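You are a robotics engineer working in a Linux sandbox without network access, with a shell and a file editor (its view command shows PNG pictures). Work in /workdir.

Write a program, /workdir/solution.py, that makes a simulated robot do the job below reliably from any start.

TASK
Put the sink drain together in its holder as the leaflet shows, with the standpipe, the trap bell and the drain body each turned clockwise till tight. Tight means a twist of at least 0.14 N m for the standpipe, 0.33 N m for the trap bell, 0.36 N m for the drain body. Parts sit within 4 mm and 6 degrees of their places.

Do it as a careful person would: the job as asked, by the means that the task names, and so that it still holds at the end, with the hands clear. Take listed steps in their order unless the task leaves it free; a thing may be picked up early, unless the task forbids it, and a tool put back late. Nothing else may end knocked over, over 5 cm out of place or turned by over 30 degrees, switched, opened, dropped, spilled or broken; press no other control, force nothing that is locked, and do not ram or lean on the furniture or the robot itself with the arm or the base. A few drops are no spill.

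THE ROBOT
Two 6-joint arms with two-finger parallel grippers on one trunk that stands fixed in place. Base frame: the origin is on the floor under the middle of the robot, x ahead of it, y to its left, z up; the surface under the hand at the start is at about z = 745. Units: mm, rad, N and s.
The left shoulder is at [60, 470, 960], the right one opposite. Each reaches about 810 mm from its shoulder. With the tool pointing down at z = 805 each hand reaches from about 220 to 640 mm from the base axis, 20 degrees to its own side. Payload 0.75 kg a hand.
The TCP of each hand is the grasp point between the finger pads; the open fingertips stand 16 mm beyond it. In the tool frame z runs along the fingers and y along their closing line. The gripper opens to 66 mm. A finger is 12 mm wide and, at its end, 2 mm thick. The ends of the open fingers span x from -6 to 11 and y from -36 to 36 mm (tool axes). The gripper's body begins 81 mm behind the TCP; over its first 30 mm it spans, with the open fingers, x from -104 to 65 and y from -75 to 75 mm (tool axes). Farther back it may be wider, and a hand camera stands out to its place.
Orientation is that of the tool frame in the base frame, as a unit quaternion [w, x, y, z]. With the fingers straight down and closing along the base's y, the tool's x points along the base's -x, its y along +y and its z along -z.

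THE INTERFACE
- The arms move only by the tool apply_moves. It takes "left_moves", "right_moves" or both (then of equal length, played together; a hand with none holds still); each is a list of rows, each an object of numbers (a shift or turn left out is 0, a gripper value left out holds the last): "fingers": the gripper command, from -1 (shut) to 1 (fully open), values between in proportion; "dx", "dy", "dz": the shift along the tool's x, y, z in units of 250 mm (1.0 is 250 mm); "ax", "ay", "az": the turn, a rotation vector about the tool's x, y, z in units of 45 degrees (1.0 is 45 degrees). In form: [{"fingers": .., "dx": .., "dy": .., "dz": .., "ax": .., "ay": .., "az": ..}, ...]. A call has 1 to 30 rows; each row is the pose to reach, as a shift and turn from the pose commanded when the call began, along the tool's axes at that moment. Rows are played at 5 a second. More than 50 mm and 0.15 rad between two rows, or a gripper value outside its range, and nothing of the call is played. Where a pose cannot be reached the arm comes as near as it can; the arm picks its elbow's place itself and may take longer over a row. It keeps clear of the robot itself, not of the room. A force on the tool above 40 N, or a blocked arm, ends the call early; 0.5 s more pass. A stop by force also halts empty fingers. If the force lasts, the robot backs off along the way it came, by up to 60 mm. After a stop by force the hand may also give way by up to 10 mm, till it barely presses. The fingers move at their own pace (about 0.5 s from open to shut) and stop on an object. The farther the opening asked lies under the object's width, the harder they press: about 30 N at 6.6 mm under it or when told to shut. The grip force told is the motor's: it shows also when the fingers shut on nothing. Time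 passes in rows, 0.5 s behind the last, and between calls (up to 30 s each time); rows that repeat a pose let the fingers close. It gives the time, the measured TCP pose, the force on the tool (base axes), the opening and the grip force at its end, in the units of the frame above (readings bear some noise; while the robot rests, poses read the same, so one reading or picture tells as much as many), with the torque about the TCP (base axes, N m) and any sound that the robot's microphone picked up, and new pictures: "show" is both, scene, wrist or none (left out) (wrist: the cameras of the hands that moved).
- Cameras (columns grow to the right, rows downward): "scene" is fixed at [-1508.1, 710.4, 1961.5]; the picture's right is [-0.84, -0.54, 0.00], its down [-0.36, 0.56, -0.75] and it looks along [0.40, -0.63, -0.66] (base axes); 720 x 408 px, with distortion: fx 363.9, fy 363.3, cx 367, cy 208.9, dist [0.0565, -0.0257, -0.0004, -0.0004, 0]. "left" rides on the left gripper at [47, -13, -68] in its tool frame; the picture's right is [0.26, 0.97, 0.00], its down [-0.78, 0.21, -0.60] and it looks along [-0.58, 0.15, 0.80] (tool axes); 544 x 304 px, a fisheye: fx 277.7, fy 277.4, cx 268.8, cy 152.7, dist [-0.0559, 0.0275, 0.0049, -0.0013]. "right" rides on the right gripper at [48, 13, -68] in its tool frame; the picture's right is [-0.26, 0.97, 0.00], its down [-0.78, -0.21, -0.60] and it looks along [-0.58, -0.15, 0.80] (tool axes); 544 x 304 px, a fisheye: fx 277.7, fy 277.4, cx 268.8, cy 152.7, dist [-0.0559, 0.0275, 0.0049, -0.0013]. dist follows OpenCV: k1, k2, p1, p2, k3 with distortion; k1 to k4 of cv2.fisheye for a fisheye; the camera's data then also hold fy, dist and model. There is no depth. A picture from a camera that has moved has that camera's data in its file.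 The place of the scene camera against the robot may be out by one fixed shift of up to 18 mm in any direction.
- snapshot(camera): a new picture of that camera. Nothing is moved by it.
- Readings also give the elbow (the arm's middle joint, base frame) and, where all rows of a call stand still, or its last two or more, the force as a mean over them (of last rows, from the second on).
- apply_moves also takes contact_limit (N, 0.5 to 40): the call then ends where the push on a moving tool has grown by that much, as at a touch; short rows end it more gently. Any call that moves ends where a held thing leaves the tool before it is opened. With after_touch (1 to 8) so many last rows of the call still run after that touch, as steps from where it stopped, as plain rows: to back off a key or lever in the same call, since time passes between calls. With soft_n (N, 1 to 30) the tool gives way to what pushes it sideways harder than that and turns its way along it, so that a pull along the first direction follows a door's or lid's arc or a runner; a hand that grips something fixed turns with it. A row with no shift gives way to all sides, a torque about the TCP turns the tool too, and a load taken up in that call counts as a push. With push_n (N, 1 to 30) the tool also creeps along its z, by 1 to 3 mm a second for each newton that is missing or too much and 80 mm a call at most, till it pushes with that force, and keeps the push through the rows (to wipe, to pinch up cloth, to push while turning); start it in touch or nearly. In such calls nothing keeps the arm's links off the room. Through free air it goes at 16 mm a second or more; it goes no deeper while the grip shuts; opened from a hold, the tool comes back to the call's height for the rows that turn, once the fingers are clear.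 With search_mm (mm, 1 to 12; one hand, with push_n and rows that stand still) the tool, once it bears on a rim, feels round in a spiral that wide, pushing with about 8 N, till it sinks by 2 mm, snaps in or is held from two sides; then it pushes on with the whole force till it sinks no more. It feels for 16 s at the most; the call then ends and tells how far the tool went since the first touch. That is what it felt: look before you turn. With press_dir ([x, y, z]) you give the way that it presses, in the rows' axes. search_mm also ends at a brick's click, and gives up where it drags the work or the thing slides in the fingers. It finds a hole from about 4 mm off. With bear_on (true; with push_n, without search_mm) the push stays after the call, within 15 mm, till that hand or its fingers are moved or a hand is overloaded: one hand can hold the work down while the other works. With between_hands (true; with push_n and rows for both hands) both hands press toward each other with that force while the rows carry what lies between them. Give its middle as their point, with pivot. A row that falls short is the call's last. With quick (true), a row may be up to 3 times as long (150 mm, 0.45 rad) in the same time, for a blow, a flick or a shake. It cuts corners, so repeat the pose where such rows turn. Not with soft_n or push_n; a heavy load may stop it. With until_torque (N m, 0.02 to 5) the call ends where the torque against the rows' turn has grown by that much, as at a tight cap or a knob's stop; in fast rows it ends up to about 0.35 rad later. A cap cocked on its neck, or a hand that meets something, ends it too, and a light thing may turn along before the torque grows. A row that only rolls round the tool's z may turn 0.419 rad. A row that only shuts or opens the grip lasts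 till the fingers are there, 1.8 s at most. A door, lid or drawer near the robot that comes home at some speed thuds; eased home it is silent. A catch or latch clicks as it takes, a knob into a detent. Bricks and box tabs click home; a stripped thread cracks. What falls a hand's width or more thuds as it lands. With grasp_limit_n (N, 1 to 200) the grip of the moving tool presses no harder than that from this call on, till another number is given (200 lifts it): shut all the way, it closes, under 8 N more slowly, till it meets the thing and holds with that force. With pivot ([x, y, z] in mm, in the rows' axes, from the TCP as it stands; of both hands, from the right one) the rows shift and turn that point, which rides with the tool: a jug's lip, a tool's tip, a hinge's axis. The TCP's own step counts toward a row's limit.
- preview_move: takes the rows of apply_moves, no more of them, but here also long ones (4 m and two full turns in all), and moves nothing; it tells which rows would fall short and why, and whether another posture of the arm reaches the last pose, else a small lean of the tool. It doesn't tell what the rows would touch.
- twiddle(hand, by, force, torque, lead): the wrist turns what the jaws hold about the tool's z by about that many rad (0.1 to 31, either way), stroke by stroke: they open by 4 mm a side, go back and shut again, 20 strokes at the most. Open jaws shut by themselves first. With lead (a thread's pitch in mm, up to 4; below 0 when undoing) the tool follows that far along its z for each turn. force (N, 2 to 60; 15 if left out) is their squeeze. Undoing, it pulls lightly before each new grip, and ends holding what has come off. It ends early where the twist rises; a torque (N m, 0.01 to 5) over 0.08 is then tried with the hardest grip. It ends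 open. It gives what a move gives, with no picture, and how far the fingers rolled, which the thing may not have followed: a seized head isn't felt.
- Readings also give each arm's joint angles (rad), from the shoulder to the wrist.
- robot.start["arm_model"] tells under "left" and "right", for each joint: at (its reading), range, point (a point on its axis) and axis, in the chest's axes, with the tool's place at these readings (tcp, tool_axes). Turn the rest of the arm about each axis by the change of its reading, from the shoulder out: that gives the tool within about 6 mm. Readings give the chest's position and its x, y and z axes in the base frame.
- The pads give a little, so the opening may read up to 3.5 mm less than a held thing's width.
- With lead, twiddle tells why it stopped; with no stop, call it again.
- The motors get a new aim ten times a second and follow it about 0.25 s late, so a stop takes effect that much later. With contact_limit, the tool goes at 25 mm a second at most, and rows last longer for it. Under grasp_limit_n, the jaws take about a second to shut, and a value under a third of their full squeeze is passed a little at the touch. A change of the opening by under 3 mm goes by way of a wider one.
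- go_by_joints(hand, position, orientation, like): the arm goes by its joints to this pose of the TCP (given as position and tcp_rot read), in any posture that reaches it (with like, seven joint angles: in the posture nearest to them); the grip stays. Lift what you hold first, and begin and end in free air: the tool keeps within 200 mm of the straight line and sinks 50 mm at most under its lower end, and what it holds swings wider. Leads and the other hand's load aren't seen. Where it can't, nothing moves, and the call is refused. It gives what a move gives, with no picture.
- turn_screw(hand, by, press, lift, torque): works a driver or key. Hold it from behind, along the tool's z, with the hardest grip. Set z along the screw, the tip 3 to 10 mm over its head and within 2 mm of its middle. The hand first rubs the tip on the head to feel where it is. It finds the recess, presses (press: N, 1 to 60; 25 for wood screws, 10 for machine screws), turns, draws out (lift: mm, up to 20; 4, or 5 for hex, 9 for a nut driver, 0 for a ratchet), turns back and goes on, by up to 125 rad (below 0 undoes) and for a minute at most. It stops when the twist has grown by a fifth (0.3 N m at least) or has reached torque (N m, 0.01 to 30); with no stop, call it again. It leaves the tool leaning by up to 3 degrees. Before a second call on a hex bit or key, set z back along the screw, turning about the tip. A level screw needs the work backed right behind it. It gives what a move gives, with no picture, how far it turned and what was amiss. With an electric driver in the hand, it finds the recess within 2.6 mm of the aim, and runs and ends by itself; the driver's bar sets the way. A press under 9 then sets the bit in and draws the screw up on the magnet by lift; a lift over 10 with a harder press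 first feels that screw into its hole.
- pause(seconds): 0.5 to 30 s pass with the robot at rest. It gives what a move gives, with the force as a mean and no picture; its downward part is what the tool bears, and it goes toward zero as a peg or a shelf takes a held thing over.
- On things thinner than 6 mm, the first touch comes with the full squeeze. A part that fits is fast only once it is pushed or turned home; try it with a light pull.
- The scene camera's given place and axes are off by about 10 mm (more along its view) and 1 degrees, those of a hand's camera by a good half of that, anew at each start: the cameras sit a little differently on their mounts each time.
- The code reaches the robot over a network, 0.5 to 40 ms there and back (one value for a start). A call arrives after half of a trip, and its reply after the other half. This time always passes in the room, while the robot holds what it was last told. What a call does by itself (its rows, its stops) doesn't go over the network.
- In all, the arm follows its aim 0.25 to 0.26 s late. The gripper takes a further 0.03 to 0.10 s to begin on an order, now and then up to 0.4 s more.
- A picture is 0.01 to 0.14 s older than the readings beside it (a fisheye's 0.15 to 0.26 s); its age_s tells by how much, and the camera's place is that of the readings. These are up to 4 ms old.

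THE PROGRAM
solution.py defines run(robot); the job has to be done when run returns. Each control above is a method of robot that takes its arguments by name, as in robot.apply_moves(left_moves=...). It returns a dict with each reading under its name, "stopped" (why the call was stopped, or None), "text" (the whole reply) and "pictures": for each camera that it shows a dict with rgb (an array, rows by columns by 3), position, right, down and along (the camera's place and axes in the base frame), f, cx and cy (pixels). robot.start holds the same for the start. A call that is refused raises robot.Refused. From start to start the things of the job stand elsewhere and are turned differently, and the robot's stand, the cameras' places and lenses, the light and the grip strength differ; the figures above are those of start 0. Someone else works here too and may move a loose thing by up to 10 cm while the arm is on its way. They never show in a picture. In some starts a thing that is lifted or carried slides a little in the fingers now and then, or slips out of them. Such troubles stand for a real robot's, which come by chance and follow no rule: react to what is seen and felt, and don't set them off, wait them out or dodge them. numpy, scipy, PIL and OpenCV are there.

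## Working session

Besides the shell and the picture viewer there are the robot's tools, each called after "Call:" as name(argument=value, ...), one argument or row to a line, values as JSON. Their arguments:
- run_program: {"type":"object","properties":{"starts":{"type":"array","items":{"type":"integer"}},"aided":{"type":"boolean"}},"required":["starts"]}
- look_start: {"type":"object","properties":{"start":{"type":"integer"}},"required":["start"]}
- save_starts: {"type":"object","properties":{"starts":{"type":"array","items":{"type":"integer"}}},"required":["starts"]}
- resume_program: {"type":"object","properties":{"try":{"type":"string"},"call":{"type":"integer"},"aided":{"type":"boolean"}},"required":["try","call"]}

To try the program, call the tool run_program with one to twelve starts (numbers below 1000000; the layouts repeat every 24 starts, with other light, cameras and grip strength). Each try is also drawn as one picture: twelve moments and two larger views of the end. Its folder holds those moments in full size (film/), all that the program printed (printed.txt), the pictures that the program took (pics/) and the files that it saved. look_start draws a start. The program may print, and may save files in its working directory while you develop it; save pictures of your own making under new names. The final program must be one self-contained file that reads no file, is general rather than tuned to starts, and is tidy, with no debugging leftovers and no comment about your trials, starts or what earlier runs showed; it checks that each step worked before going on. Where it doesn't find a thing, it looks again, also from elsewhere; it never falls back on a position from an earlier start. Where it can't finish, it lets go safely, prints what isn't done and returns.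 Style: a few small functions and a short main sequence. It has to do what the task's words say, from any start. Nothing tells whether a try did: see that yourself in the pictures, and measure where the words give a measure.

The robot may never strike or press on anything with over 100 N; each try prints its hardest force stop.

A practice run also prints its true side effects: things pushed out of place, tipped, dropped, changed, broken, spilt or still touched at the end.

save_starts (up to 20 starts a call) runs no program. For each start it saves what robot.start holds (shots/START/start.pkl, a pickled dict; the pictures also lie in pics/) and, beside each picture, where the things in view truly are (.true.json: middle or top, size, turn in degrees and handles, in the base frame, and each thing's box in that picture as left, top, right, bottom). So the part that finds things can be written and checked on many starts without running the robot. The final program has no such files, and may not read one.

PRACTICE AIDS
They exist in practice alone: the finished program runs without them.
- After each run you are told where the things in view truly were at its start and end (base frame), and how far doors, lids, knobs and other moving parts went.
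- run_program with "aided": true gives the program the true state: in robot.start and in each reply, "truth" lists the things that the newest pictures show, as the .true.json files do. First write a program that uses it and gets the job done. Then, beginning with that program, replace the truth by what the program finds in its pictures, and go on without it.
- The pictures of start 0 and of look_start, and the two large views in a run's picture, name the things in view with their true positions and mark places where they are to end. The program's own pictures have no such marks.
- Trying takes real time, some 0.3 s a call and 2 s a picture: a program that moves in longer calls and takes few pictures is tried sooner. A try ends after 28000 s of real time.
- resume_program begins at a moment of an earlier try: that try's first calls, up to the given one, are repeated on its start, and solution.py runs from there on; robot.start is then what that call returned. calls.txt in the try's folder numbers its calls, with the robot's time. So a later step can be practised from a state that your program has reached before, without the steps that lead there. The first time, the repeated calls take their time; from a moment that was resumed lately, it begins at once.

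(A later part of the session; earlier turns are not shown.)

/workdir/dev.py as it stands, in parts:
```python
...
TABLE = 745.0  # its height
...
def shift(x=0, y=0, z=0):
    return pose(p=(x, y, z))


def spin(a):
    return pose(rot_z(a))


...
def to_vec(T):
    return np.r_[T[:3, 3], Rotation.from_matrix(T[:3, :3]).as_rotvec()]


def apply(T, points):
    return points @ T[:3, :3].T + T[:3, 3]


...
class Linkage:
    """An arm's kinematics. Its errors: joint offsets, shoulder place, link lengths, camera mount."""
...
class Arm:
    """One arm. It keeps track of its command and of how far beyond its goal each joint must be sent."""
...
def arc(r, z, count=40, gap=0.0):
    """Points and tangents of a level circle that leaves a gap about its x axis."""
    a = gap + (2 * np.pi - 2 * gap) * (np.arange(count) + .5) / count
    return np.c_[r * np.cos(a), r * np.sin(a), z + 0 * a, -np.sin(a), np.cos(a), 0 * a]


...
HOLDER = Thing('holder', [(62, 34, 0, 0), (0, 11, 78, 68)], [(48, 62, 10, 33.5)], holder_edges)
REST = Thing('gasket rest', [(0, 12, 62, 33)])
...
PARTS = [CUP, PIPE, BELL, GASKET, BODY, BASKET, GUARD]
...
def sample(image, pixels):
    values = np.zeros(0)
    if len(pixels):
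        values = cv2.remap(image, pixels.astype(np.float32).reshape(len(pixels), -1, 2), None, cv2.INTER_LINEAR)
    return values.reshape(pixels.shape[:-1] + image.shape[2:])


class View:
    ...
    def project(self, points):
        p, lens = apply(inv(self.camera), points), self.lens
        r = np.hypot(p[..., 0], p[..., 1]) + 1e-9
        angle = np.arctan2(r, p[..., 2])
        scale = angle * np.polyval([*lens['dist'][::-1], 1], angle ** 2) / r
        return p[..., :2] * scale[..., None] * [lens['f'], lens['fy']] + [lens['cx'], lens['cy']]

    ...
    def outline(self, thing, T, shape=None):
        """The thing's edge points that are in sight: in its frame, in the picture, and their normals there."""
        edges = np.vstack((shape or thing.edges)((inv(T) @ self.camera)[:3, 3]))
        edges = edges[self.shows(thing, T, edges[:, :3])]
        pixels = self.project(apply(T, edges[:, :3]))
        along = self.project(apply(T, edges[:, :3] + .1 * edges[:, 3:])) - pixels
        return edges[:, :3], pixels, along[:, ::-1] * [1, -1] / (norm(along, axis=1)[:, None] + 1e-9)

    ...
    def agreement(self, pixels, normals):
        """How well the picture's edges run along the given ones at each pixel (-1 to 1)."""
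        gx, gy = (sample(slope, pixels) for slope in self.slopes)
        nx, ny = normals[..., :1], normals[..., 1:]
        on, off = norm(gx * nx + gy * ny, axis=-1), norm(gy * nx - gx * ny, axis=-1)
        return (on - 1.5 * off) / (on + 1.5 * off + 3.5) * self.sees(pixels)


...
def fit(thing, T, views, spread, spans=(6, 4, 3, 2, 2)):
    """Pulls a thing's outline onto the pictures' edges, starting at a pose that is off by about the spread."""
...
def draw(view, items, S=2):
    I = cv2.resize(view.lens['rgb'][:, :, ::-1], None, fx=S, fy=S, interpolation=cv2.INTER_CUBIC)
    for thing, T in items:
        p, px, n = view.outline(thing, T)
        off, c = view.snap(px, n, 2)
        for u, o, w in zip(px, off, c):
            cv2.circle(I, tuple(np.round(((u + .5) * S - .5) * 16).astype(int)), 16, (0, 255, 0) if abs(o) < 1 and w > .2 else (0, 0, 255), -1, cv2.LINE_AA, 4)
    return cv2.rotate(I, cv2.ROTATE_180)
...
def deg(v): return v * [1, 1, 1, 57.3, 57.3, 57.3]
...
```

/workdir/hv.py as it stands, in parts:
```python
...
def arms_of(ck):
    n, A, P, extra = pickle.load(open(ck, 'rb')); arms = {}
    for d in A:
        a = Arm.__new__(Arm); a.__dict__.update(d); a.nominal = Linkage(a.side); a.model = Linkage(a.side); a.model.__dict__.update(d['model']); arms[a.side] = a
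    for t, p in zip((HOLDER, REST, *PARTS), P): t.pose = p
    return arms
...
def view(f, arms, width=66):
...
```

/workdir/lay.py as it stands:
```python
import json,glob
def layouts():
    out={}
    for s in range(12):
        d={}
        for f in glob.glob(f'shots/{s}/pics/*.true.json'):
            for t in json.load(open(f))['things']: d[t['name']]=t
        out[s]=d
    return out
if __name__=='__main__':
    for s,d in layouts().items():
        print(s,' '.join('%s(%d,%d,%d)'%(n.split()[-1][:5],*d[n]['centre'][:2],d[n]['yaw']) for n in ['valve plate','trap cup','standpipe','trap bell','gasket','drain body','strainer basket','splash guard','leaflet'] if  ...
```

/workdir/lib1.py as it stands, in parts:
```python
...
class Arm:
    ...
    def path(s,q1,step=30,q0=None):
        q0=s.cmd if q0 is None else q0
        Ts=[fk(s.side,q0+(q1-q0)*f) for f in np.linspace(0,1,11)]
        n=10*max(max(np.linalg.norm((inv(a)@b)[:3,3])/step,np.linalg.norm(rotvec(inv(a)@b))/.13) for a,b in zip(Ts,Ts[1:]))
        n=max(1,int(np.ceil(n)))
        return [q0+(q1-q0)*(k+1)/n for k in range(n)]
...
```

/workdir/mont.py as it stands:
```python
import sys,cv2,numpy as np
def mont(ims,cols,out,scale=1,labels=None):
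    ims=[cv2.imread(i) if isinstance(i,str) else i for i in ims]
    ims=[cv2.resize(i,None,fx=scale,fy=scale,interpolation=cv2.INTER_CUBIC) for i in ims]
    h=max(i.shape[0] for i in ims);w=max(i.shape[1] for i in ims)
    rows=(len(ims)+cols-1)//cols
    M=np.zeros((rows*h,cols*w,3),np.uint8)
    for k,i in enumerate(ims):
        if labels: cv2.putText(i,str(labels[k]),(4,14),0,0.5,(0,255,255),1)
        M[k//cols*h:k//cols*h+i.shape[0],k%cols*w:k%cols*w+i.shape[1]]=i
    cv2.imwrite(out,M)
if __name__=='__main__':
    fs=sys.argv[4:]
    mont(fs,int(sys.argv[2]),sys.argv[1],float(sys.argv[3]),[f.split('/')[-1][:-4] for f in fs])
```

Call:
run_program(
  starts=[72,73,74,75,76,77,78,79,80,81,82,83],
  aided=true,
)

```text
start 72: the program ran to its end; ended at 1413 s after 535 calls; force stops 0; side effects: none; picture: runs/038_start72/film.png
truly, at the start (base frame, mm): trap cup middle [439.0, 241.0, 778.0], turned -63.0 degrees; gasket middle [332.0, -247.0, 759.0], turned -71.0 degrees; strainer basket middle [485.0, -254.0, 763.0], turned -119.0 degrees; splash guard middle [289.0, -50.0, 758.0], turned 99.0 degrees; standpipe middle [438.0, -141.0, 767.0], turned 175.0 degrees; trap bell middle [295.0, 65.0, 774.0], turned -94.0 degrees; drain body middle [647.0, -311.0, 792.0], turned -16.0 degrees; gasket rest middle [332.0, -247.0, 751.0], turned -71.0 degrees; valve plate middle [361.0, -515.0, 750.0], turned -90.0 degrees; dark post middle [525.0, -555.0, 824.0], turned -90.0 degrees; leaflet middle [716.0, 66.0, 878.0], turned -85.0 degrees; pale post middle [585.0, -555.0, 827.0], turned -90.0 degrees; dark post middle [525.0, -615.0, 824.0], turned -90.0 degrees; pale post middle [585.0, -615.0, 827.0], turned -90.0 degrees
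truly, at the end (base frame, mm): trap cup middle [441.0, -24.0, 790.0], turned -91.0 degrees; gasket middle [440.0, -10.0, 809.0], turned -29.0 degrees; strainer basket middle [442.0, -10.0, 877.0], turned -90.0 degrees; splash guard middle [441.0, -12.0, 908.0], turned 110.0 degrees; drain body middle [441.0, -10.0, 859.0], turned -161.0 degrees; valve plate middle [361.0, -515.0, 750.0], turned -90.0 degrees; dark post middle [525.0, -555.0, 824.0], turned -90.0 degrees; gasket rest middle [330.0, -245.0, 751.0], turned -70.0 degrees; dark post middle [525.0, -615.0, 824.0], turned -90.0 degrees; pale post middle [585.0, -555.0, 827.0], turned -90.0 degrees; wide ring plate middle [349.0, -665.0, 750.0], turned 90.0 degrees; pale post middle [585.0, -615.0, 827.0], turned -90.0 degrees; dark post middle [525.0, -675.0, 824.0], turned -90.0 degrees; post holder middle [555.0, -615.0, 762.0], turned -90.0 degrees; pale post middle [585.0, -675.0, 827.0], turned -90.0 degrees
Trying again: the splash guard is not where it was.
done 535 cpu 71

start 73: the program ran to its end; ended at 124 s after 54 calls; force stops 0; side effects: none; picture: runs/038_start73/film.png
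truly, at the start (base frame, mm): trap cup middle [590.0, 181.0, 778.0], turned -82.0 degrees; gasket middle [394.0, -253.0, 759.0], turned -80.0 degrees; strainer basket middle [643.0, -405.0, 763.0], turned -104.0 degrees; splash guard middle [409.0, 118.0, 758.0], turned -13.0 degrees; standpipe middle [399.0, -100.0, 767.0], turned 61.0 degrees; trap bell middle [397.0, 243.0, 774.0], turned 7.0 degrees; drain body middle [605.0, -235.0, 792.0], turned 113.0 degrees; gasket rest middle [394.0, -253.0, 751.0], turned -80.0 degrees; valve plate middle [461.0, -565.0, 750.0], turned -90.0 degrees; dark post middle [625.0, -605.0, 824.0], turned -90.0 degrees
truly, at the end (base frame, mm): trap cup middle [590.0, 181.0, 778.0], turned -82.0 degrees; gasket middle [394.0, -253.0, 759.0], turned -80.0 degrees; strainer basket middle [643.0, -405.0, 763.0], turned -104.0 degrees; splash guard middle [409.0, 118.0, 758.0], turned -13.0 degrees; standpipe middle [399.0, -100.0, 767.0], turned 61.0 degrees; trap bell middle [397.0, 243.0, 774.0], turned 7.0 degrees; drain body middle [605.0, -235.0, 792.0], turned 113.0 degrees; gasket rest middle [394.0, -253.0, 751.0], turned -80.0 degrees; valve plate middle [461.0, -565.0, 750.0], turned -90.0 degrees; dark post middle [625.0, -605.0, 824.0], turned -90.0 degrees; wide ring plate middle [449.0, -715.0, 750.0], turned 90.0 degrees
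FAILED 54 Failure('the right hand does not find the holder')

start 74: the program ran to its end; ended at 1373 s after 519 calls; force stops 0; side effects: none; picture: runs/038_start74/film.png
truly, at the start (base frame, mm): trap cup middle [519.0, 272.0, 778.0], turned -66.0 degrees; gasket middle [409.0, -159.0, 759.0], turned -99.0 degrees; strainer basket middle [417.0, -316.0, 763.0], turned -74.0 degrees; splash guard middle [326.0, 3.0, 758.0], turned 63.0 degrees; standpipe middle [400.0, 369.0, 767.0], turned -64.0 degrees; trap bell middle [369.0, 171.0, 774.0], turned -59.0 degrees; drain body middle [572.0, -94.0, 792.0], turned 98.0 degrees; gasket rest middle [409.0, -159.0, 751.0], turned -99.0 degrees
truly, at the end (base frame, mm): trap cup middle [490.0, 26.0, 790.0], turned -91.0 degrees; gasket middle [490.0, 40.0, 809.0], turned -110.0 degrees; splash guard middle [490.0, 39.0, 908.0], turned 81.0 degrees; drain body middle [491.0, 40.0, 859.0], turned -52.0 degrees; valve plate middle [411.0, -465.0, 750.0], turned -90.0 degrees; dark post middle [575.0, -505.0, 824.0], turned -90.0 degrees; wide ring plate middle [399.0, -615.0, 750.0], turned 90.0 degrees; dark post middle [575.0, -565.0, 824.0], turned -90.0 degrees; pale post middle [635.0, -505.0, 827.0], turned -90.0 degrees; dark post middle [575.0, -625.0, 824.0], turned -90.0 degrees; gasket rest middle [407.0, -159.0, 751.0], turned -99.0 degrees; pale post middle [635.0, -565.0, 827.0], turned -90.0 degrees; post holder middle [605.0, -565.0, 762.0], turned -90.0 degrees; pale post middle [635.0, -625.0, 827.0], turned -90.0 degrees; drip valve middle [335.0, -770.0, 777.0], turned -90.0 degrees; valve holder middle [335.0, -770.0, 763.0], turned -90.0 degrees
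done 519 cpu 74

start 75: the program ran to its end; ended at 1611 s after 572 calls; force stops 0; side effects: none; picture: runs/038_start75/film.png
truly, at the start (base frame, mm): trap cup middle [570.0, 255.0, 778.0], turned -75.0 degrees; gasket middle [394.0, -208.0, 759.0], turned -94.0 degrees; strainer basket middle [604.0, -333.0, 763.0], turned -101.0 degrees; splash guard middle [388.0, -22.0, 758.0], turned 79.0 degrees; standpipe middle [483.0, 121.0, 767.0], turned 162.0 degrees; trap bell middle [419.0, 284.0, 774.0], turned -28.0 degrees; drain body middle [613.0, -187.0, 792.0], turned 104.0 degrees; drip valve middle [385.0, -820.0, 777.0], turned -90.0 degrees; valve holder middle [385.0, -820.0, 763.0], turned -90.0 degrees; wide ring plate middle [449.0, -665.0, 750.0], turned 90.0 degrees; tower base middle [545.0, -850.0, 762.0], turned -90.0 degrees; valve plate middle [461.0, -515.0, 750.0], turned -90.0 degrees; dark post middle [625.0, -675.0, 824.0], turned -90.0 degrees; dark post middle [625.0, -615.0, 824.0], turned -90.0 degrees; dark post middle [625.0, -555.0, 824.0], turned -90.0 degrees; pale post middle [685.0, -675.0, 827.0], turned -90.0 degrees
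truly, at the end (base frame, mm): trap cup middle [541.0, -24.0, 790.0], turned -91.0 degrees; gasket middle [540.0, -10.0, 809.0], turned -119.0 degrees; splash guard middle [541.0, -9.0, 908.0], turned 80.0 degrees; drain body middle [541.0, -10.0, 859.0], turned -52.0 degrees; valve plate middle [461.0, -515.0, 750.0], turned -90.0 degrees; gasket rest middle [391.0, -210.0, 751.0], turned -95.0 degrees; dark post middle [625.0, -555.0, 824.0], turned -90.0 degrees; wide ring plate middle [449.0, -665.0, 750.0], turned 90.0 degrees; dark post middle [625.0, -615.0, 824.0], turned -90.0 degrees; pale post middle [685.0, -555.0, 827.0], turned -90.0 degrees
Trying again: the left arm cannot reach [505. -36. 855.].
done 572 cpu 96

start 76: the program ran to its end; ended at 1307 s after 497 calls; force stops 0; side effects: none; picture: runs/038_start76/film.png
truly, at the start (base frame, mm): trap cup middle [518.0, 217.0, 778.0], turned -104.0 degrees; gasket middle [323.0, -247.0, 759.0], turned -105.0 degrees; strainer basket middle [513.0, -331.0, 763.0], turned -71.0 degrees; splash guard middle [301.0, 54.0, 758.0], turned -63.0 degrees; standpipe middle [401.0, 127.0, 767.0], turned -179.0 degrees; trap bell middle [302.0, 177.0, 774.0], turned -146.0 degrees; drain body middle [545.0, -182.0, 792.0], turned -78.0 degrees; gasket rest middle [323.0, -247.0, 751.0], turned -105.0 degrees; valve plate middle [361.0, -515.0, 750.0], turned -90.0 degrees; leaflet middle [756.0, -87.0, 878.0], turned -88.0 degrees; dark post middle [525.0, -555.0, 824.0], turned -90.0 degrees
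truly, at the end (base frame, mm): trap cup middle [440.0, -24.0, 790.0], turned -91.0 degrees; gasket middle [440.0, -10.0, 809.0], turned -133.0 degrees; strainer basket middle [442.0, -9.0, 877.0], turned 90.0 degrees; splash guard middle [440.0, -11.0, 908.0], turned -53.0 degrees; drain body middle [441.0, -10.0, 859.0], turned 116.0 degrees; valve plate middle [361.0, -515.0, 750.0], turned -90.0 degrees; dark post middle [525.0, -555.0, 824.0], turned -90.0 degrees; gasket rest middle [320.0, -247.0, 751.0], turned -105.0 degrees; dark post middle [525.0, -615.0, 824.0], turned -90.0 degrees; pale post middle [585.0, -555.0, 827.0], turned -90.0 degrees; wide ring plate middle [349.0, -665.0, 750.0], turned 90.0 degrees; pale post middle [585.0, -615.0, 827.0], turned -90.0 degrees; dark post middle [525.0, -675.0, 824.0], turned -90.0 degrees; post holder middle [555.0, -615.0, 762.0], turned -90.0 degrees; pale post middle [585.0, -675.0, 827.0], turned -90.0 degrees
done 497 cpu 65

start 77: the program ran to its end; ended at 1328 s after 480 calls; force stops 0; side effects: none; picture: runs/038_start77/film.png
truly, at the start (base frame, mm): trap cup middle [553.0, 282.0, 778.0], turned -85.0 degrees; gasket middle [415.0, -81.0, 759.0], turned -78.0 degrees; strainer basket middle [537.0, -231.0, 763.0], turned -108.0 degrees; splash guard middle [413.0, 346.0, 758.0], turned -98.0 degrees; standpipe middle [553.0, 400.0, 767.0], turned 152.0 degrees; trap bell middle [394.0, 125.0, 774.0], turned -78.0 degrees; drain body middle [590.0, -73.0, 792.0], turned -149.0 degrees; gasket rest middle [415.0, -81.0, 751.0], turned -78.0 degrees; leaflet middle [812.0, 188.0, 878.0], turned -95.0 degrees; valve plate middle [461.0, -415.0, 750.0], turned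 -90.0 degrees
truly, at the end (base frame, mm): trap cup middle [540.0, 76.0, 790.0], turned -90.0 degrees; gasket middle [415.0, -81.0, 759.0], turned -78.0 degrees; strainer basket middle [537.0, -231.0, 763.0], turned -108.0 degrees; splash guard middle [413.0, 346.0, 758.0], turned -98.0 degrees; standpipe middle [540.0, 90.0, 809.0], turned 121.0 degrees; trap bell middle [113.0, -147.0, 74.0], turned -10.0 degrees; drain body middle [588.0, -61.0, 792.0], turned -150.0 degrees; valve plate middle [461.0, -415.0, 750.0], turned -90.0 degrees; wide ring plate middle [449.0, -565.0, 750.0], turned 90.0 degrees; dark post middle [625.0, -455.0, 824.0], turned -90.0 degrees; dark post middle [625.0, -515.0, 824.0], turned -90.0 degrees; drip valve middle [385.0, -720.0, 777.0], turned -90.0 degrees; valve holder middle [385.0, -720.0, 763.0], turned -90.0 degrees; dark post middle [625.0, -575.0, 824.0], turned -90.0 degrees; pale post middle [685.0, -455.0, 827.0], turned -90.0 degrees; pale post middle [685.0, -515.0, 827.0], turned -90.0 degrees
Trying again: the trap bell is not where it was.
Trying again: the trap bell has slipped out of the fingers.
Trying again: no hand can take the trap bell to its place.
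Trying again: no hand can take the trap bell to its place.
Trying again: the trap bell is not where it was.
FAILED 480 Failure('the trap bell is not found, or does not get into its place')

start 78: the program ran to its end; ended at 1300 s after 476 calls; force stops 0; side effects: none; picture: runs/038_start78/film.png
truly, at the start (base frame, mm): trap cup middle [528.0, 133.0, 778.0], turned -100.0 degrees; gasket middle [333.0, -300.0, 759.0], turned -94.0 degrees; strainer basket middle [334.0, -437.0, 763.0], turned -85.0 degrees; splash guard middle [304.0, -167.0, 758.0], turned -85.0 degrees; standpipe middle [333.0, 10.0, 767.0], turned -173.0 degrees; trap bell middle [559.0, -28.0, 774.0], turned -136.0 degrees; drain body middle [545.0, -252.0, 792.0], turned 69.0 degrees; gasket rest middle [333.0, -300.0, 751.0], turned -94.0 degrees; dark post middle [525.0, -655.0, 824.0], turned -90.0 degrees; pale post middle [585.0, -655.0, 827.0], turned -90.0 degrees; valve plate middle [361.0, -615.0, 750.0], turned -90.0 degrees; dark post middle [525.0, -715.0, 824.0], turned -90.0 degrees; pale post middle [585.0, -715.0, 827.0], turned -90.0 degrees; leaflet middle [745.0, -38.0, 878.0], turned -87.0 degrees; post holder middle [555.0, -715.0, 762.0], turned -90.0 degrees; dark post middle [525.0, -775.0, 824.0], turned -90.0 degrees
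truly, at the end (base frame, mm): trap cup middle [440.0, -124.0, 790.0], turned -90.0 degrees; gasket middle [440.0, -110.0, 809.0], turned -27.0 degrees; splash guard middle [441.0, -110.0, 908.0], turned -127.0 degrees; drain body middle [440.0, -110.0, 859.0], turned -104.0 degrees; gasket rest middle [333.0, -298.0, 751.0], turned -94.0 degrees; valve plate middle [361.0, -615.0, 750.0], turned -90.0 degrees; dark post middle [525.0, -655.0, 824.0], turned -90.0 degrees; pale post middle [585.0, -655.0, 827.0], turned -90.0 degrees; dark post middle [525.0, -715.0, 824.0], turned -90.0 degrees; wide ring plate middle [349.0, -765.0, 750.0], turned 90.0 degrees; pale post middle [585.0, -715.0, 827.0], turned -90.0 degrees
done 476 cpu 70

start 79: the program ran to its end; ended at 1408 s after 533 calls; force stops 0; side effects: none; picture: runs/038_start79/film.png
truly, at the start (base frame, mm): trap cup middle [471.0, 160.0, 778.0], turned -89.0 degrees; gasket middle [343.0, -131.0, 759.0], turned -92.0 degrees; strainer basket middle [374.0, -350.0, 763.0], turned -68.0 degrees; splash guard middle [328.0, 33.0, 758.0], turned 101.0 degrees; standpipe middle [337.0, 169.0, 767.0], turned -111.0 degrees; trap bell middle [514.0, 294.0, 774.0], turned 80.0 degrees; drain body middle [551.0, -152.0, 792.0], turned -113.0 degrees; gasket rest middle [343.0, -131.0, 751.0], turned -92.0 degrees; leaflet middle [776.0, 101.0, 878.0], turned -91.0 degrees
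truly, at the end (base frame, mm): trap cup middle [490.0, -23.0, 790.0], turned -91.0 degrees; gasket middle [490.0, -10.0, 809.0], turned -69.0 degrees; splash guard middle [491.0, -10.0, 908.0], turned 112.0 degrees; drain body middle [491.0, -9.0, 859.0], turned 74.0 degrees; valve plate middle [411.0, -515.0, 750.0], turned -90.0 degrees; dark post middle [575.0, -555.0, 824.0], turned -90.0 degrees; wide ring plate middle [399.0, -665.0, 750.0], turned 90.0 degrees; dark post middle [575.0, -615.0, 824.0], turned -90.0 degrees; pale post middle [635.0, -555.0, 827.0], turned -90.0 degrees; gasket rest middle [342.0, -130.0, 751.0], turned -92.0 degrees; dark post middle [575.0, -675.0, 824.0], turned -90.0 degrees; pale post middle [635.0, -615.0, 827.0], turned -90.0 degrees; post holder middle [605.0, -615.0, 762.0], turned -90.0 degrees
done 533 cpu 61

start 80: the program ran to its end; ended at 1395 s after 535 calls; force stops 0; side effects: none; picture: runs/038_start80/film.png
truly, at the start (base frame, mm): trap cup middle [475.0, 140.0, 778.0], turned -91.0 degrees; gasket middle [376.0, -189.0, 759.0], turned -122.0 degrees; strainer basket middle [487.0, -403.0, 763.0], turned -60.0 degrees; splash guard middle [346.0, -8.0, 758.0], turned -93.0 degrees; standpipe middle [312.0, 214.0, 767.0], turned -110.0 degrees; trap bell middle [597.0, 60.0, 774.0], turned -45.0 degrees; drain body middle [560.0, -212.0, 792.0], turned -76.0 degrees; gasket rest middle [376.0, -189.0, 751.0], turned -122.0 degrees
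truly, at the end (base frame, mm): trap cup middle [490.0, -74.0, 790.0], turned -91.0 degrees; gasket middle [490.0, -60.0, 809.0], turned -99.0 degrees; splash guard middle [492.0, -59.0, 908.0], turned -103.0 degrees; drain body middle [491.0, -60.0, 859.0], turned 114.0 degrees; valve plate middle [411.0, -565.0, 750.0], turned -90.0 degrees; gasket rest middle [376.0, -188.0, 751.0], turned -122.0 degrees; dark post middle [575.0, -605.0, 824.0], turned -90.0 degrees; dark post middle [575.0, -665.0, 824.0], turned -90.0 degrees; wide ring plate middle [399.0, -715.0, 750.0], turned 90.0 degrees; pale post middle [635.0, -605.0, 827.0], turned -90.0 degrees
done 535 cpu 54

start 81: the program ran to its end; ended at 1344 s after 504 calls; force stops 0; side effects: none; picture: runs/038_start81/film.png
truly, at the start (base frame, mm): trap cup middle [563.0, 269.0, 778.0], turned -89.0 degrees; gasket middle [389.0, -171.0, 759.0], turned -96.0 degrees; strainer basket middle [552.0, -258.0, 763.0], turned -72.0 degrees; splash guard middle [342.0, 94.0, 758.0], turned 84.0 degrees; standpipe middle [442.0, 240.0, 767.0], turned 24.0 degrees; trap bell middle [333.0, 296.0, 774.0], turned -36.0 degrees; drain body middle [581.0, -87.0, 792.0], turned 86.0 degrees; gasket rest middle [389.0, -171.0, 751.0], turned -96.0 degrees
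truly, at the end (base frame, mm): trap cup middle [490.0, 25.0, 790.0], turned -90.0 degrees; gasket middle [490.0, 40.0, 809.0], turned -98.0 degrees; strainer basket middle [490.0, 40.0, 877.0], turned -90.0 degrees; splash guard middle [491.0, 39.0, 908.0], turned 83.0 degrees; drain body middle [490.0, 39.0, 859.0], turned -66.0 degrees; valve plate middle [411.0, -465.0, 750.0], turned -90.0 degrees; dark post middle [575.0, -505.0, 824.0], turned -90.0 degrees; wide ring plate middle [399.0, -615.0, 750.0], turned 90.0 degrees; dark post middle [575.0, -565.0, 824.0], turned -90.0 degrees; gasket rest middle [388.0, -171.0, 751.0], turned -96.0 degrees; pale post middle [635.0, -505.0, 827.0], turned -90.0 degrees; dark post middle [575.0, -625.0, 824.0], turned -90.0 degrees; pale post middle [635.0, -565.0, 827.0], turned -90.0 degrees; post holder middle [605.0, -565.0, 762.0], turned -90.0 degrees; drip valve middle [335.0, -770.0, 777.0], turned -90.0 degrees; pale post middle [635.0, -625.0, 827.0], turned -90.0 degrees
done 504 cpu 70

start 82: the program ran to its end; ended at 1545 s after 567 calls; force stops 0; side effects: none; picture: runs/038_start82/film.png
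truly, at the start (base frame, mm): trap cup middle [571.0, 239.0, 778.0], turned -91.0 degrees; gasket middle [393.0, -220.0, 759.0], turned -90.0 degrees; strainer basket middle [416.0, -357.0, 763.0], turned -96.0 degrees; splash guard middle [335.0, 35.0, 758.0], turned 167.0 degrees; standpipe middle [345.0, -120.0, 767.0], turned -144.0 degrees; trap bell middle [401.0, 250.0, 774.0], turned -3.0 degrees; drain body middle [540.0, -177.0, 792.0], turned 21.0 degrees; gasket rest middle [393.0, -220.0, 751.0], turned -90.0 degrees; valve plate middle [411.0, -515.0, 750.0], turned -90.0 degrees
truly, at the end (base frame, mm): trap cup middle [491.0, -24.0, 790.0], turned -91.0 degrees; gasket middle [491.0, -11.0, 809.0], turned -112.0 degrees; splash guard middle [491.0, -10.0, 908.0], turned 157.0 degrees; drain body middle [491.0, -10.0, 859.0], turned -151.0 degrees; valve plate middle [411.0, -515.0, 750.0], turned -90.0 degrees; gasket rest middle [392.0, -220.0, 751.0], turned -90.0 degrees; dark post middle [575.0, -555.0, 824.0], turned -90.0 degrees; wide ring plate middle [399.0, -665.0, 750.0], turned 90.0 degrees; dark post middle [575.0, -615.0, 824.0], turned -90.0 degrees; pale post middle [635.0, -555.0, 827.0], turned -90.0 degrees; pale post middle [635.0, -615.0, 827.0], turned -90.0 degrees; post holder middle [605.0, -615.0, 762.0], turned -90.0 degrees
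Trying again: the standpipe is not where it was.
Trying again: the strainer basket has slipped out of the fingers.
done 567 cpu 91

start 83: the program ran to its end; ended at 1404 s after 527 calls; force stops 0; side effects: none; picture: runs/038_start83/film.png
truly, at the start (base frame, mm): trap cup middle [531.0, 212.0, 778.0], turned -90.0 degrees; gasket middle [380.0, -147.0, 759.0], turned -89.0 degrees; strainer basket middle [457.0, -298.0, 763.0], turned -85.0 degrees; splash guard middle [343.0, 45.0, 758.0], turned -24.0 degrees; standpipe middle [355.0, 230.0, 767.0], turned 100.0 degrees; trap bell middle [386.0, 346.0, 774.0], turned 149.0 degrees; drain body middle [515.0, -153.0, 792.0], turned -180.0 degrees; gasket rest middle [380.0, -147.0, 751.0], turned -89.0 degrees; leaflet middle [776.0, 54.0, 878.0], turned -86.0 degrees
truly, at the end (base frame, mm): trap cup middle [490.0, 26.0, 790.0], turned -92.0 degrees; gasket middle [490.0, 40.0, 809.0], turned -91.0 degrees; splash guard middle [492.0, 39.0, 908.0], turned -4.0 degrees; drain body middle [491.0, 40.0, 859.0], turned 28.0 degrees; valve plate middle [411.0, -465.0, 750.0], turned -90.0 degrees; dark post middle [575.0, -505.0, 824.0], turned -90.0 degrees; wide ring plate middle [399.0, -615.0, 750.0], turned 90.0 degrees; dark post middle [575.0, -565.0, 824.0], turned -90.0 degrees; pale post middle [635.0, -505.0, 827.0], turned -90.0 degrees; dark post middle [575.0, -625.0, 824.0], turned -90.0 degrees; gasket rest middle [380.0, -148.0, 751.0], turned -89.0 degrees; pale post middle [635.0, -565.0, 827.0], turned -90.0 degrees; post holder middle [605.0, -565.0, 762.0], turned -90.0 degrees; drip valve middle [335.0, -770.0, 777.0], turned -90.0 degrees; pale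 post middle [635.0, -625.0, 827.0], turned -90.0 degrees; valve holder middle [335.0, -770.0, 763.0], turned -90.0 degrees
done 527 cpu 51
```

```bash
cd /workdir
grep holder runs/038_start73/log.txt | cut -c1-140; sed -n '/STEP 3/,$p' runs/038_start77/log.txt | grep -v -E "  search|survey (dr|sp|str|ga)" | cut -c1-190
```

```text
holder left (0.90 182 [47.51 46.98 -2.27  0.13  1.61  0.16])
holder left (0.94 182 [ 3.19 -2.84 -2.82 -0.34 -0.57 -0.59])
holder left (0.85 176 [-0.83 -0.63  0.32 -0.08 -0.25  0.02])
holder left (0.90 169 [-0.51  0.43  0.79  0.08  0.   -0.06])
holder left (0.85 166 [-0.41  0.9   0.21 -0.14  0.2   0.15])
holder left (0.87 172 [ 0.09  0.14  0.43 -0.14 -0.06  0.2 ])
holder left (0.93 188 [-0.02  0.8   0.05  0.29  0.09  0.08])
holder left (0.92 188 [ 0.38  0.76 -0.1   0.25  0.33  0.22])
holder left (0.83 184 [-0.3  -0.24  0.24  0.16 -0.22 -0.07])
holder left (0.94 179 [-0.16 -0.03 -0.43  0.07 -0.11 -0.1 ])
holder right None
holder right None
holder right None
holder right None
holder right None
holder right None
holder right None
holder right None
holder right None
holder right None
holder right None
holder right (0.73 152 [ -4.99  -4.85 -15.43   0.06  -2.78   4.05])
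holder right (0.72 158 [ 0.37  1.56 -0.26 -0.15 -1.78  0.09])
holder right None
    raise Failure(f'the {arm.side} hand does not find the holder')
<run_path>.Failure: the right hand does not find the holder
STEP 3 install trap bell cpu 34.34
PLAN trap bell left True 71.31 [544.88  89.99 799.  ] [155.   -25.11]
  near trap bell [-145.81   35.24   -0.02] tilt 0.01 (0.89 88) 0.91 87 ERR [ 0.1  0.1 -0. ] yaw -0.9 truetilt 0 #270
  near trap bell [-145.75   35.2    -0.08] tilt 0.01 (0.60 149) 0.20 62 ERR [-2.7 70.  -0.1] yaw 2.6 truetilt 0 #274
TROUBLE the trap bell is not where it was 274
  survey trap bell [-143.23  -35.48   -0.  ] tilt 0.00  ERR [-0.2 -0.7 -0. ] yaw 1.1 truetilt 0 #296
PLAN trap bell left True 71.18 [544.88  89.99 799.  ] [155.   -22.11]
  near trap bell [-143.54  -34.71   -0.63] tilt 0.00 (0.95 88) 0.95 87 ERR [-0.5  0.1 -0.6] yaw -1.2 truetilt 0 #298
  near trap bell [-142.99  -34.51   -1.29] tilt 0.07 (0.83 155) 0.80 68 ERR [ 0.   0.3 -1.3] yaw 4.1 truetilt 0 #302
  at [-0.3  -0.26 -0.44 -0.08 -0.07 -0.89]
  shut 56.80 20.80 [-0.55 -0.14 -0.55 -0.12 -0.12 -0.88] -0.05
SOUND 309 heard: thud, thud
cut short left stopped in row 12 (left hand): the held thing left the tool; the commanded pose is now the measured one () [-0.92  0.42  1.56  0.14  0.75 -0.24] [-0.91  0.53  1.63  0.17  0.53
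TROUBLE the trap bell has slipped out of the fingers 309
  survey trap bell [-58.65  -1.91   6.15] tilt 50.94  ERR [363.6 226.6 717.1] yaw -60.0 truetilt 90 #347
TROUBLE no hand can take the trap bell to its place 347
  survey trap bell [-75.6   -0.32  23.53] tilt 59.22  ERR [348.7 230.2 734.5] yaw -23.5 truetilt 90 #381
TROUBLE no hand can take the trap bell to its place 381
  survey trap bell [-18.59   8.13  51.71] tilt 46.06  ERR [406.7 241.6 762.7] yaw 68.7 truetilt 90 #429
PLAN trap bell left True 40.32 [544.88  89.99 799.  ] [135.     2.71]
  near trap bell [-18.46   8.81  51.47] tilt 46.34 (0.40 47) 0.37 48 ERR [406.8 242.3 762.5] yaw 70.5 truetilt 90 #431
TROUBLE the trap bell is not where it was 431
  survey trap bell NONE (113.00 -146.00 75.00)
Traceback (most recent call last):
  File "solution.py", line 1429, in run
    f(arms, p)
    ~^^^^^^^^^
  File "solution.py", line 1220, in install
    raise Failure(f'the {part.name} is not found, or does not get into its place')
<run_path>.Failure: the trap bell is not found, or does not get into its place
```

```bash
cd /workdir && ls runs/038_start73/pics/*right.png | head -30; python3 mont.py v/a.png 4 0.7 $(ls runs/038_start73/pics/*right.png | tail -12)
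```

```text
runs/038_start73/pics/000_right.png
runs/038_start73/pics/036_right.png
runs/038_start73/pics/039_right.png
runs/038_start73/pics/041_right.png
runs/038_start73/pics/044_right.png
runs/038_start73/pics/046_right.png
runs/038_start73/pics/049_right.png
runs/038_start73/pics/051_right.png
runs/038_start73/pics/054_right.png
runs/038_start73/pics/057_right.png
runs/038_start73/pics/059_right.png
runs/038_start73/pics/062_right.png
runs/038_start73/pics/064_right.png
runs/038_start73/pics/067_right.png
runs/038_start73/pics/069_right.png
```

View /workdir/v/a.png

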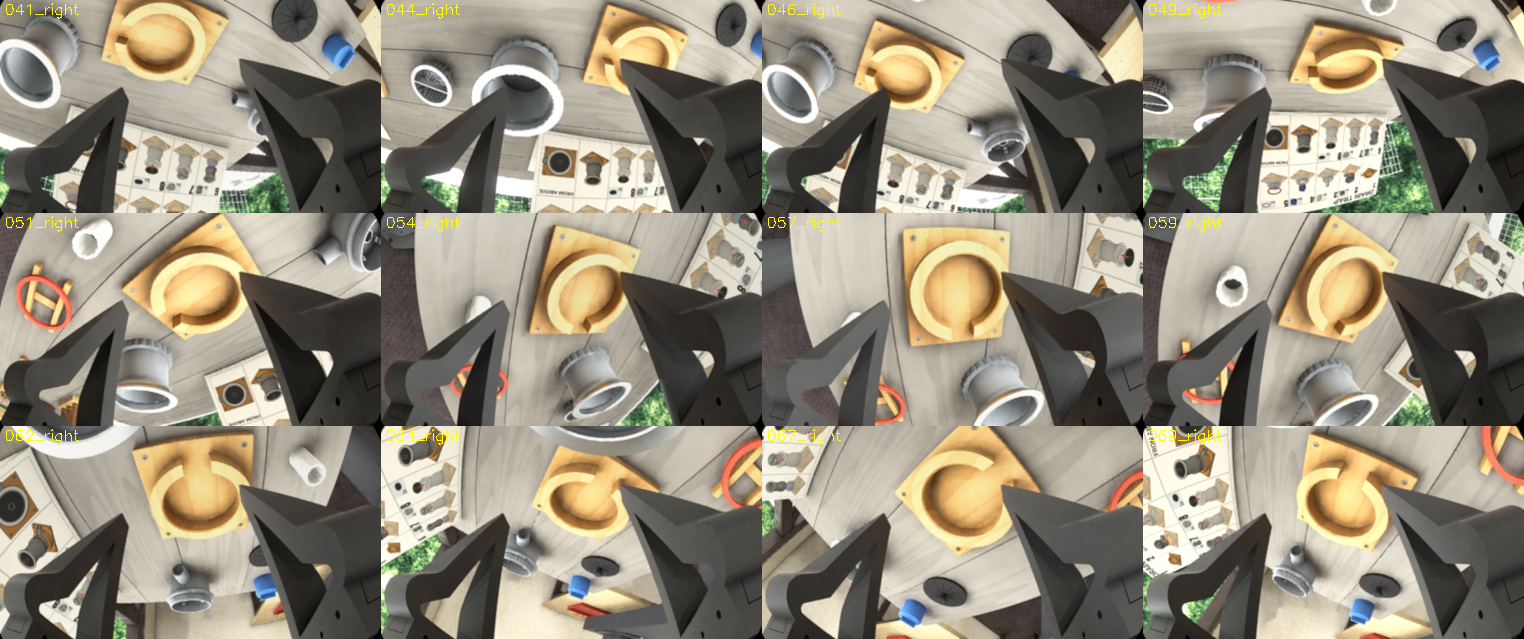

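```bash
cd /workdir && cat > cal.py <<'E'
"""replays calibration offline from a run's pics"""
from hv import *
import sys
class R:
    class Refused(Exception): pass
def mkarm(side, d):
    a = Arm.__new__(Arm); a.side = side; a.nominal = a.model = Linkage(side); a.camera = CAM[side]; a.width = 66; return a
CAM = {s: a.camera for s, a in arms_of(glob.glob('runs/038_start72/ck_0_*')[0]).items()}
def views_of(d):
    return [f for f in sorted(glob.glob(d + '/pics/*.png')) if '000_' not in f]
E
cat > /tmp/o.py <<'E'
import sys; sys.path.insert(0,'/workdir')
from cal import *
d='runs/038_start73'; arms={s:mkarm(s,d) for s in ('left','right')}
for t in (HOLDER,REST,*PARTS): t.pose=None
guess=shift(540,-60,TABLE)@spin(-np.pi/2)
for f in views_of(d)[10:]:
    v=view(f,arms); reach=70
    grid = np.mgrid[-reach:reach + 1:4, -reach:reach + 1:4, 0:1].reshape(3, -1).T
    ring = v.project(apply(guess, arc(55, 33.5, 16, .5)[:, :3]) + grid[:, None])
    r, g, b = np.moveaxis(sample(v.image, ring), -1, 0)
    wooden = ((r > 1.35 * b + 10) & (g > 1.15 * b) & (r > .98 * g)).mean(1)
    k=(r-b).mean(1).argmax()
    print(f[-14:],wooden.max(),grid[wooden.argmax()],'| best r-b at',grid[k],np.median(np.c_[r[k],g[k],b[k]],0),np.median(v.image.reshape(-1,3),0))
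E
python3 /tmp/o.py
```

```text
/036_right.png 0.9375 [-18 -42   0] | best r-b at [-14 -42   0] [195.72 148.02  88.37] [165. 158. 137.]
/039_right.png 0.9375 [-22 -50   0] | best r-b at [-26 -62   0] [234.04 190.6  122.75] [165. 156. 135.]
/041_right.png 0.9375 [-6 -6  0] | best r-b at [-6 -6  0] [227.12 188.04 129.43] [153. 147. 127.]
/044_right.png 0.8125 [-14 -54   0] | best r-b at [-14 -54   0] [215.45 168.95 103.18] [159. 153. 134.]
/046_right.png 0.9375 [-18 -38   0] | best r-b at [-14  -2   0] [191.45 143.5   82.11] [153. 145. 125.]
/049_right.png 1.0 [-38 -50   0] | best r-b at [-38 -38   0] [188.62 151.61  87.76] [153. 150. 127.]
/051_right.png 1.0 [ -6 -26   0] | best r-b at [-14  -2   0] [183.61 132.94  72.66] [167. 155. 131.]
/054_right.png 1.0 [-18   6   0] | best r-b at [-14   6   0] [178.22 132.26  73.36] [154. 146. 121.]
/057_right.png 1.0 [-10  10   0] | best r-b at [-6  2  0] [236.87 191.82 118.2 ] [165. 153. 125.]
/059_right.png 1.0 [-18   2   0] | best r-b at [-22  -6   0] [168.27 126.7   77.49] [162. 153. 130.]
/062_right.png 0.9375 [  2 -50   0] | best r-b at [  2 -42   0] [174.42 124.23  86.19] [150. 138. 112.]
/064_right.png 0.875 [  6 -30   0] | best r-b at [  6 -34   0] [220.71 174.16 105.81] [168. 155. 128.]
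/067_right.png 0.875 [  6 -38   0] | best r-b at [  6 -26   0] [227.55 177.12 106.85] [175. 163. 131.]
/069_right.png 0.875 [ -6 -50   0] | best r-b at [ -2 -34   0] [212.12 173.78 115.05] [182. 169. 140.]
```

```bash
cd /workdir && cat > /tmp/o.py <<'E'
import sys; sys.path.insert(0,'/workdir')
from cal import *
d='runs/038_start73'; arms={s:mkarm(s,d) for s in ('left','right')}
for t in (HOLDER,REST,*PARTS): t.pose=None
guess=shift(540,-60,TABLE)@spin(-np.pi/2); tiles=[]
for f in views_of(d)[10:]:
    view_=v=view(f,arms); reach=70
    grid = np.mgrid[-reach:reach + 1:4, -reach:reach + 1:4, 0:1].reshape(3, -1).T
    ring = v.project(apply(guess, arc(55, 33.5, 16, .5)[:, :3]) + grid[:, None])
    r, g, b = np.moveaxis(sample(v.image, ring), -1, 0)
    wooden = ((r > 1.35 * b + 10) & (g > 1.15 * b) & (r > .98 * g)).mean(1)
    grid, fits = grid[wooden > max(.4, wooden.max() - .3)], []
    for height in (-15, 0, 15):
        points, _, normals = v.outline(HOLDER, shift(*grid.mean(0)) @ guess)
        toward = v.camera[:3, 3] - guess[:3, 3] - grid
        moves = grid + toward * height / toward[:, 2:]
        score = v.agreement(v.project(apply(guess, points) + moves[:, None]), normals).sum(1)
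        T = shift(*moves[score.argmax()]) @ guess
        fits.append(fit(HOLDER, T, [v], [30, 30, 30, .1, .1, .1], spans=(10, 8, 6, 5, 4, 3, 3, 2, 2)))
    print(f[-13:-10],len(grid),' | '.join('q%.2f n%d %s'%(x.quality,x.count,deg(to_vec(inv(guess)@x.pose)).round(0)) for x in fits))
    tiles.append(draw(v,[(HOLDER,max(fits,key=lambda f:f.quality).pose)],1))
cv2.imwrite('v/a.png',np.vstack([np.hstack(tiles[i:i+3]) for i in (0,3,6,9)]))
E
python3 /tmp/o.py
```

```text
036 80 q0.44 n178 [ 26.  -1. -13.  -1.  -3.  -1.] | q0.47 n150 [ 16. -21.  -1.  -6.  -2.   3.] | q0.51 n157 [ 27. -22.  19.   2.  -6.   1.]
039 77 q0.61 n127 [ 14. -13.  -8.   6.  -2.  -5.] | q0.68 n127 [ 23. -23.   1.   9.  -3.  -1.] | q0.48 n125 [ 32. -32.  15.  -2.  -1.  -1.]
041 79 q0.79 n169 [ 10.   9. -11.   0.  -3.   3.] | q0.78 n169 [ 10.   9. -11.   0.  -3.   3.] | q0.49 n145 [18. -3.  6.  6. -1.  1.]
044 100 q0.73 n124 [ 10.  -2. -16.  -0.  -1.   3.] | q0.49 n119 [18. -8. -8.  8.  3.  2.] | q0.53 n106 [ 15. -16.  17.  -1.  10.   3.]
046 150 q0.48 n165 [  9.  -1. -14.  -0.   5.   3.] | q0.51 n165 [  9.   1. -14.   2.   5.   3.] | q0.59 n159 [16. -5. 10. -1. -2.  2.]
049 89 q0.51 n172 [  6.  -6. -16.   7.   2.  -1.] | q0.43 n162 [ 10. -27. -10.   2.   0.   4.] | q0.48 n157 [ 27. -40.   9.   1.  -2.   3.]
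051 70 q0.46 n158 [ 15.   2. -12.  -7.  -4.  -3.] | q0.46 n157 [14. -2. -2.  7.  5.  0.] | q0.41 n146 [  8. -12.   9.   2.   4.  -0.]
054 84 q0.45 n178 [ 12.   2. -10.  -7.  -1.   2.] | q0.42 n166 [ 9. -7.  6.  3.  3.  3.] | q0.45 n173 [ 10. -15.  10.   5.   2.   5.]
057 87 q0.81 n166 [ 12.   5. -10.   1.  -3.   3.] | q0.52 n163 [10. -2. -4. -2.  1.  1.] | q0.60 n159 [12.  5.  3.  5. -6.  3.]
059 83 q0.46 n163 [11. -7. -8.  1.  4.  3.] | q0.47 n166 [10. -1. -9.  9.  4.  2.] | q0.53 n147 [ -3. -27.  19.  -2.   4.   2.]
062 96 q0.47 n143 [ 19.   1. -13.   2.  -2.   3.] | q0.52 n148 [16. -1. -8.  1.  5.  5.] | q0.45 n130 [36.  7. 14. -1.  0.  1.]
064 104 q0.72 n151 [  1.  -5. -15.   0.  -3.   3.] | q0.45 n142 [13. -1. -9. -1.  3.  0.] | q0.45 n125 [44.  1. 19.  4. -4.  3.]
067 99 q0.74 n145 [  5.   1. -12.   0.  -4.   3.] | q0.55 n142 [11.  3. -8. -4.  3. -0.] | q0.45 n132 [23.  1. 12. -1. -4.  4.]
069 89 q0.35 n146 [  9.  -7. -22.   2.   3.  -4.] | q0.49 n136 [29. -9.  9.  2. -4.  3.] | q0.35 n127 [ 41. -10.  17.   2.  -1.   1.]
```

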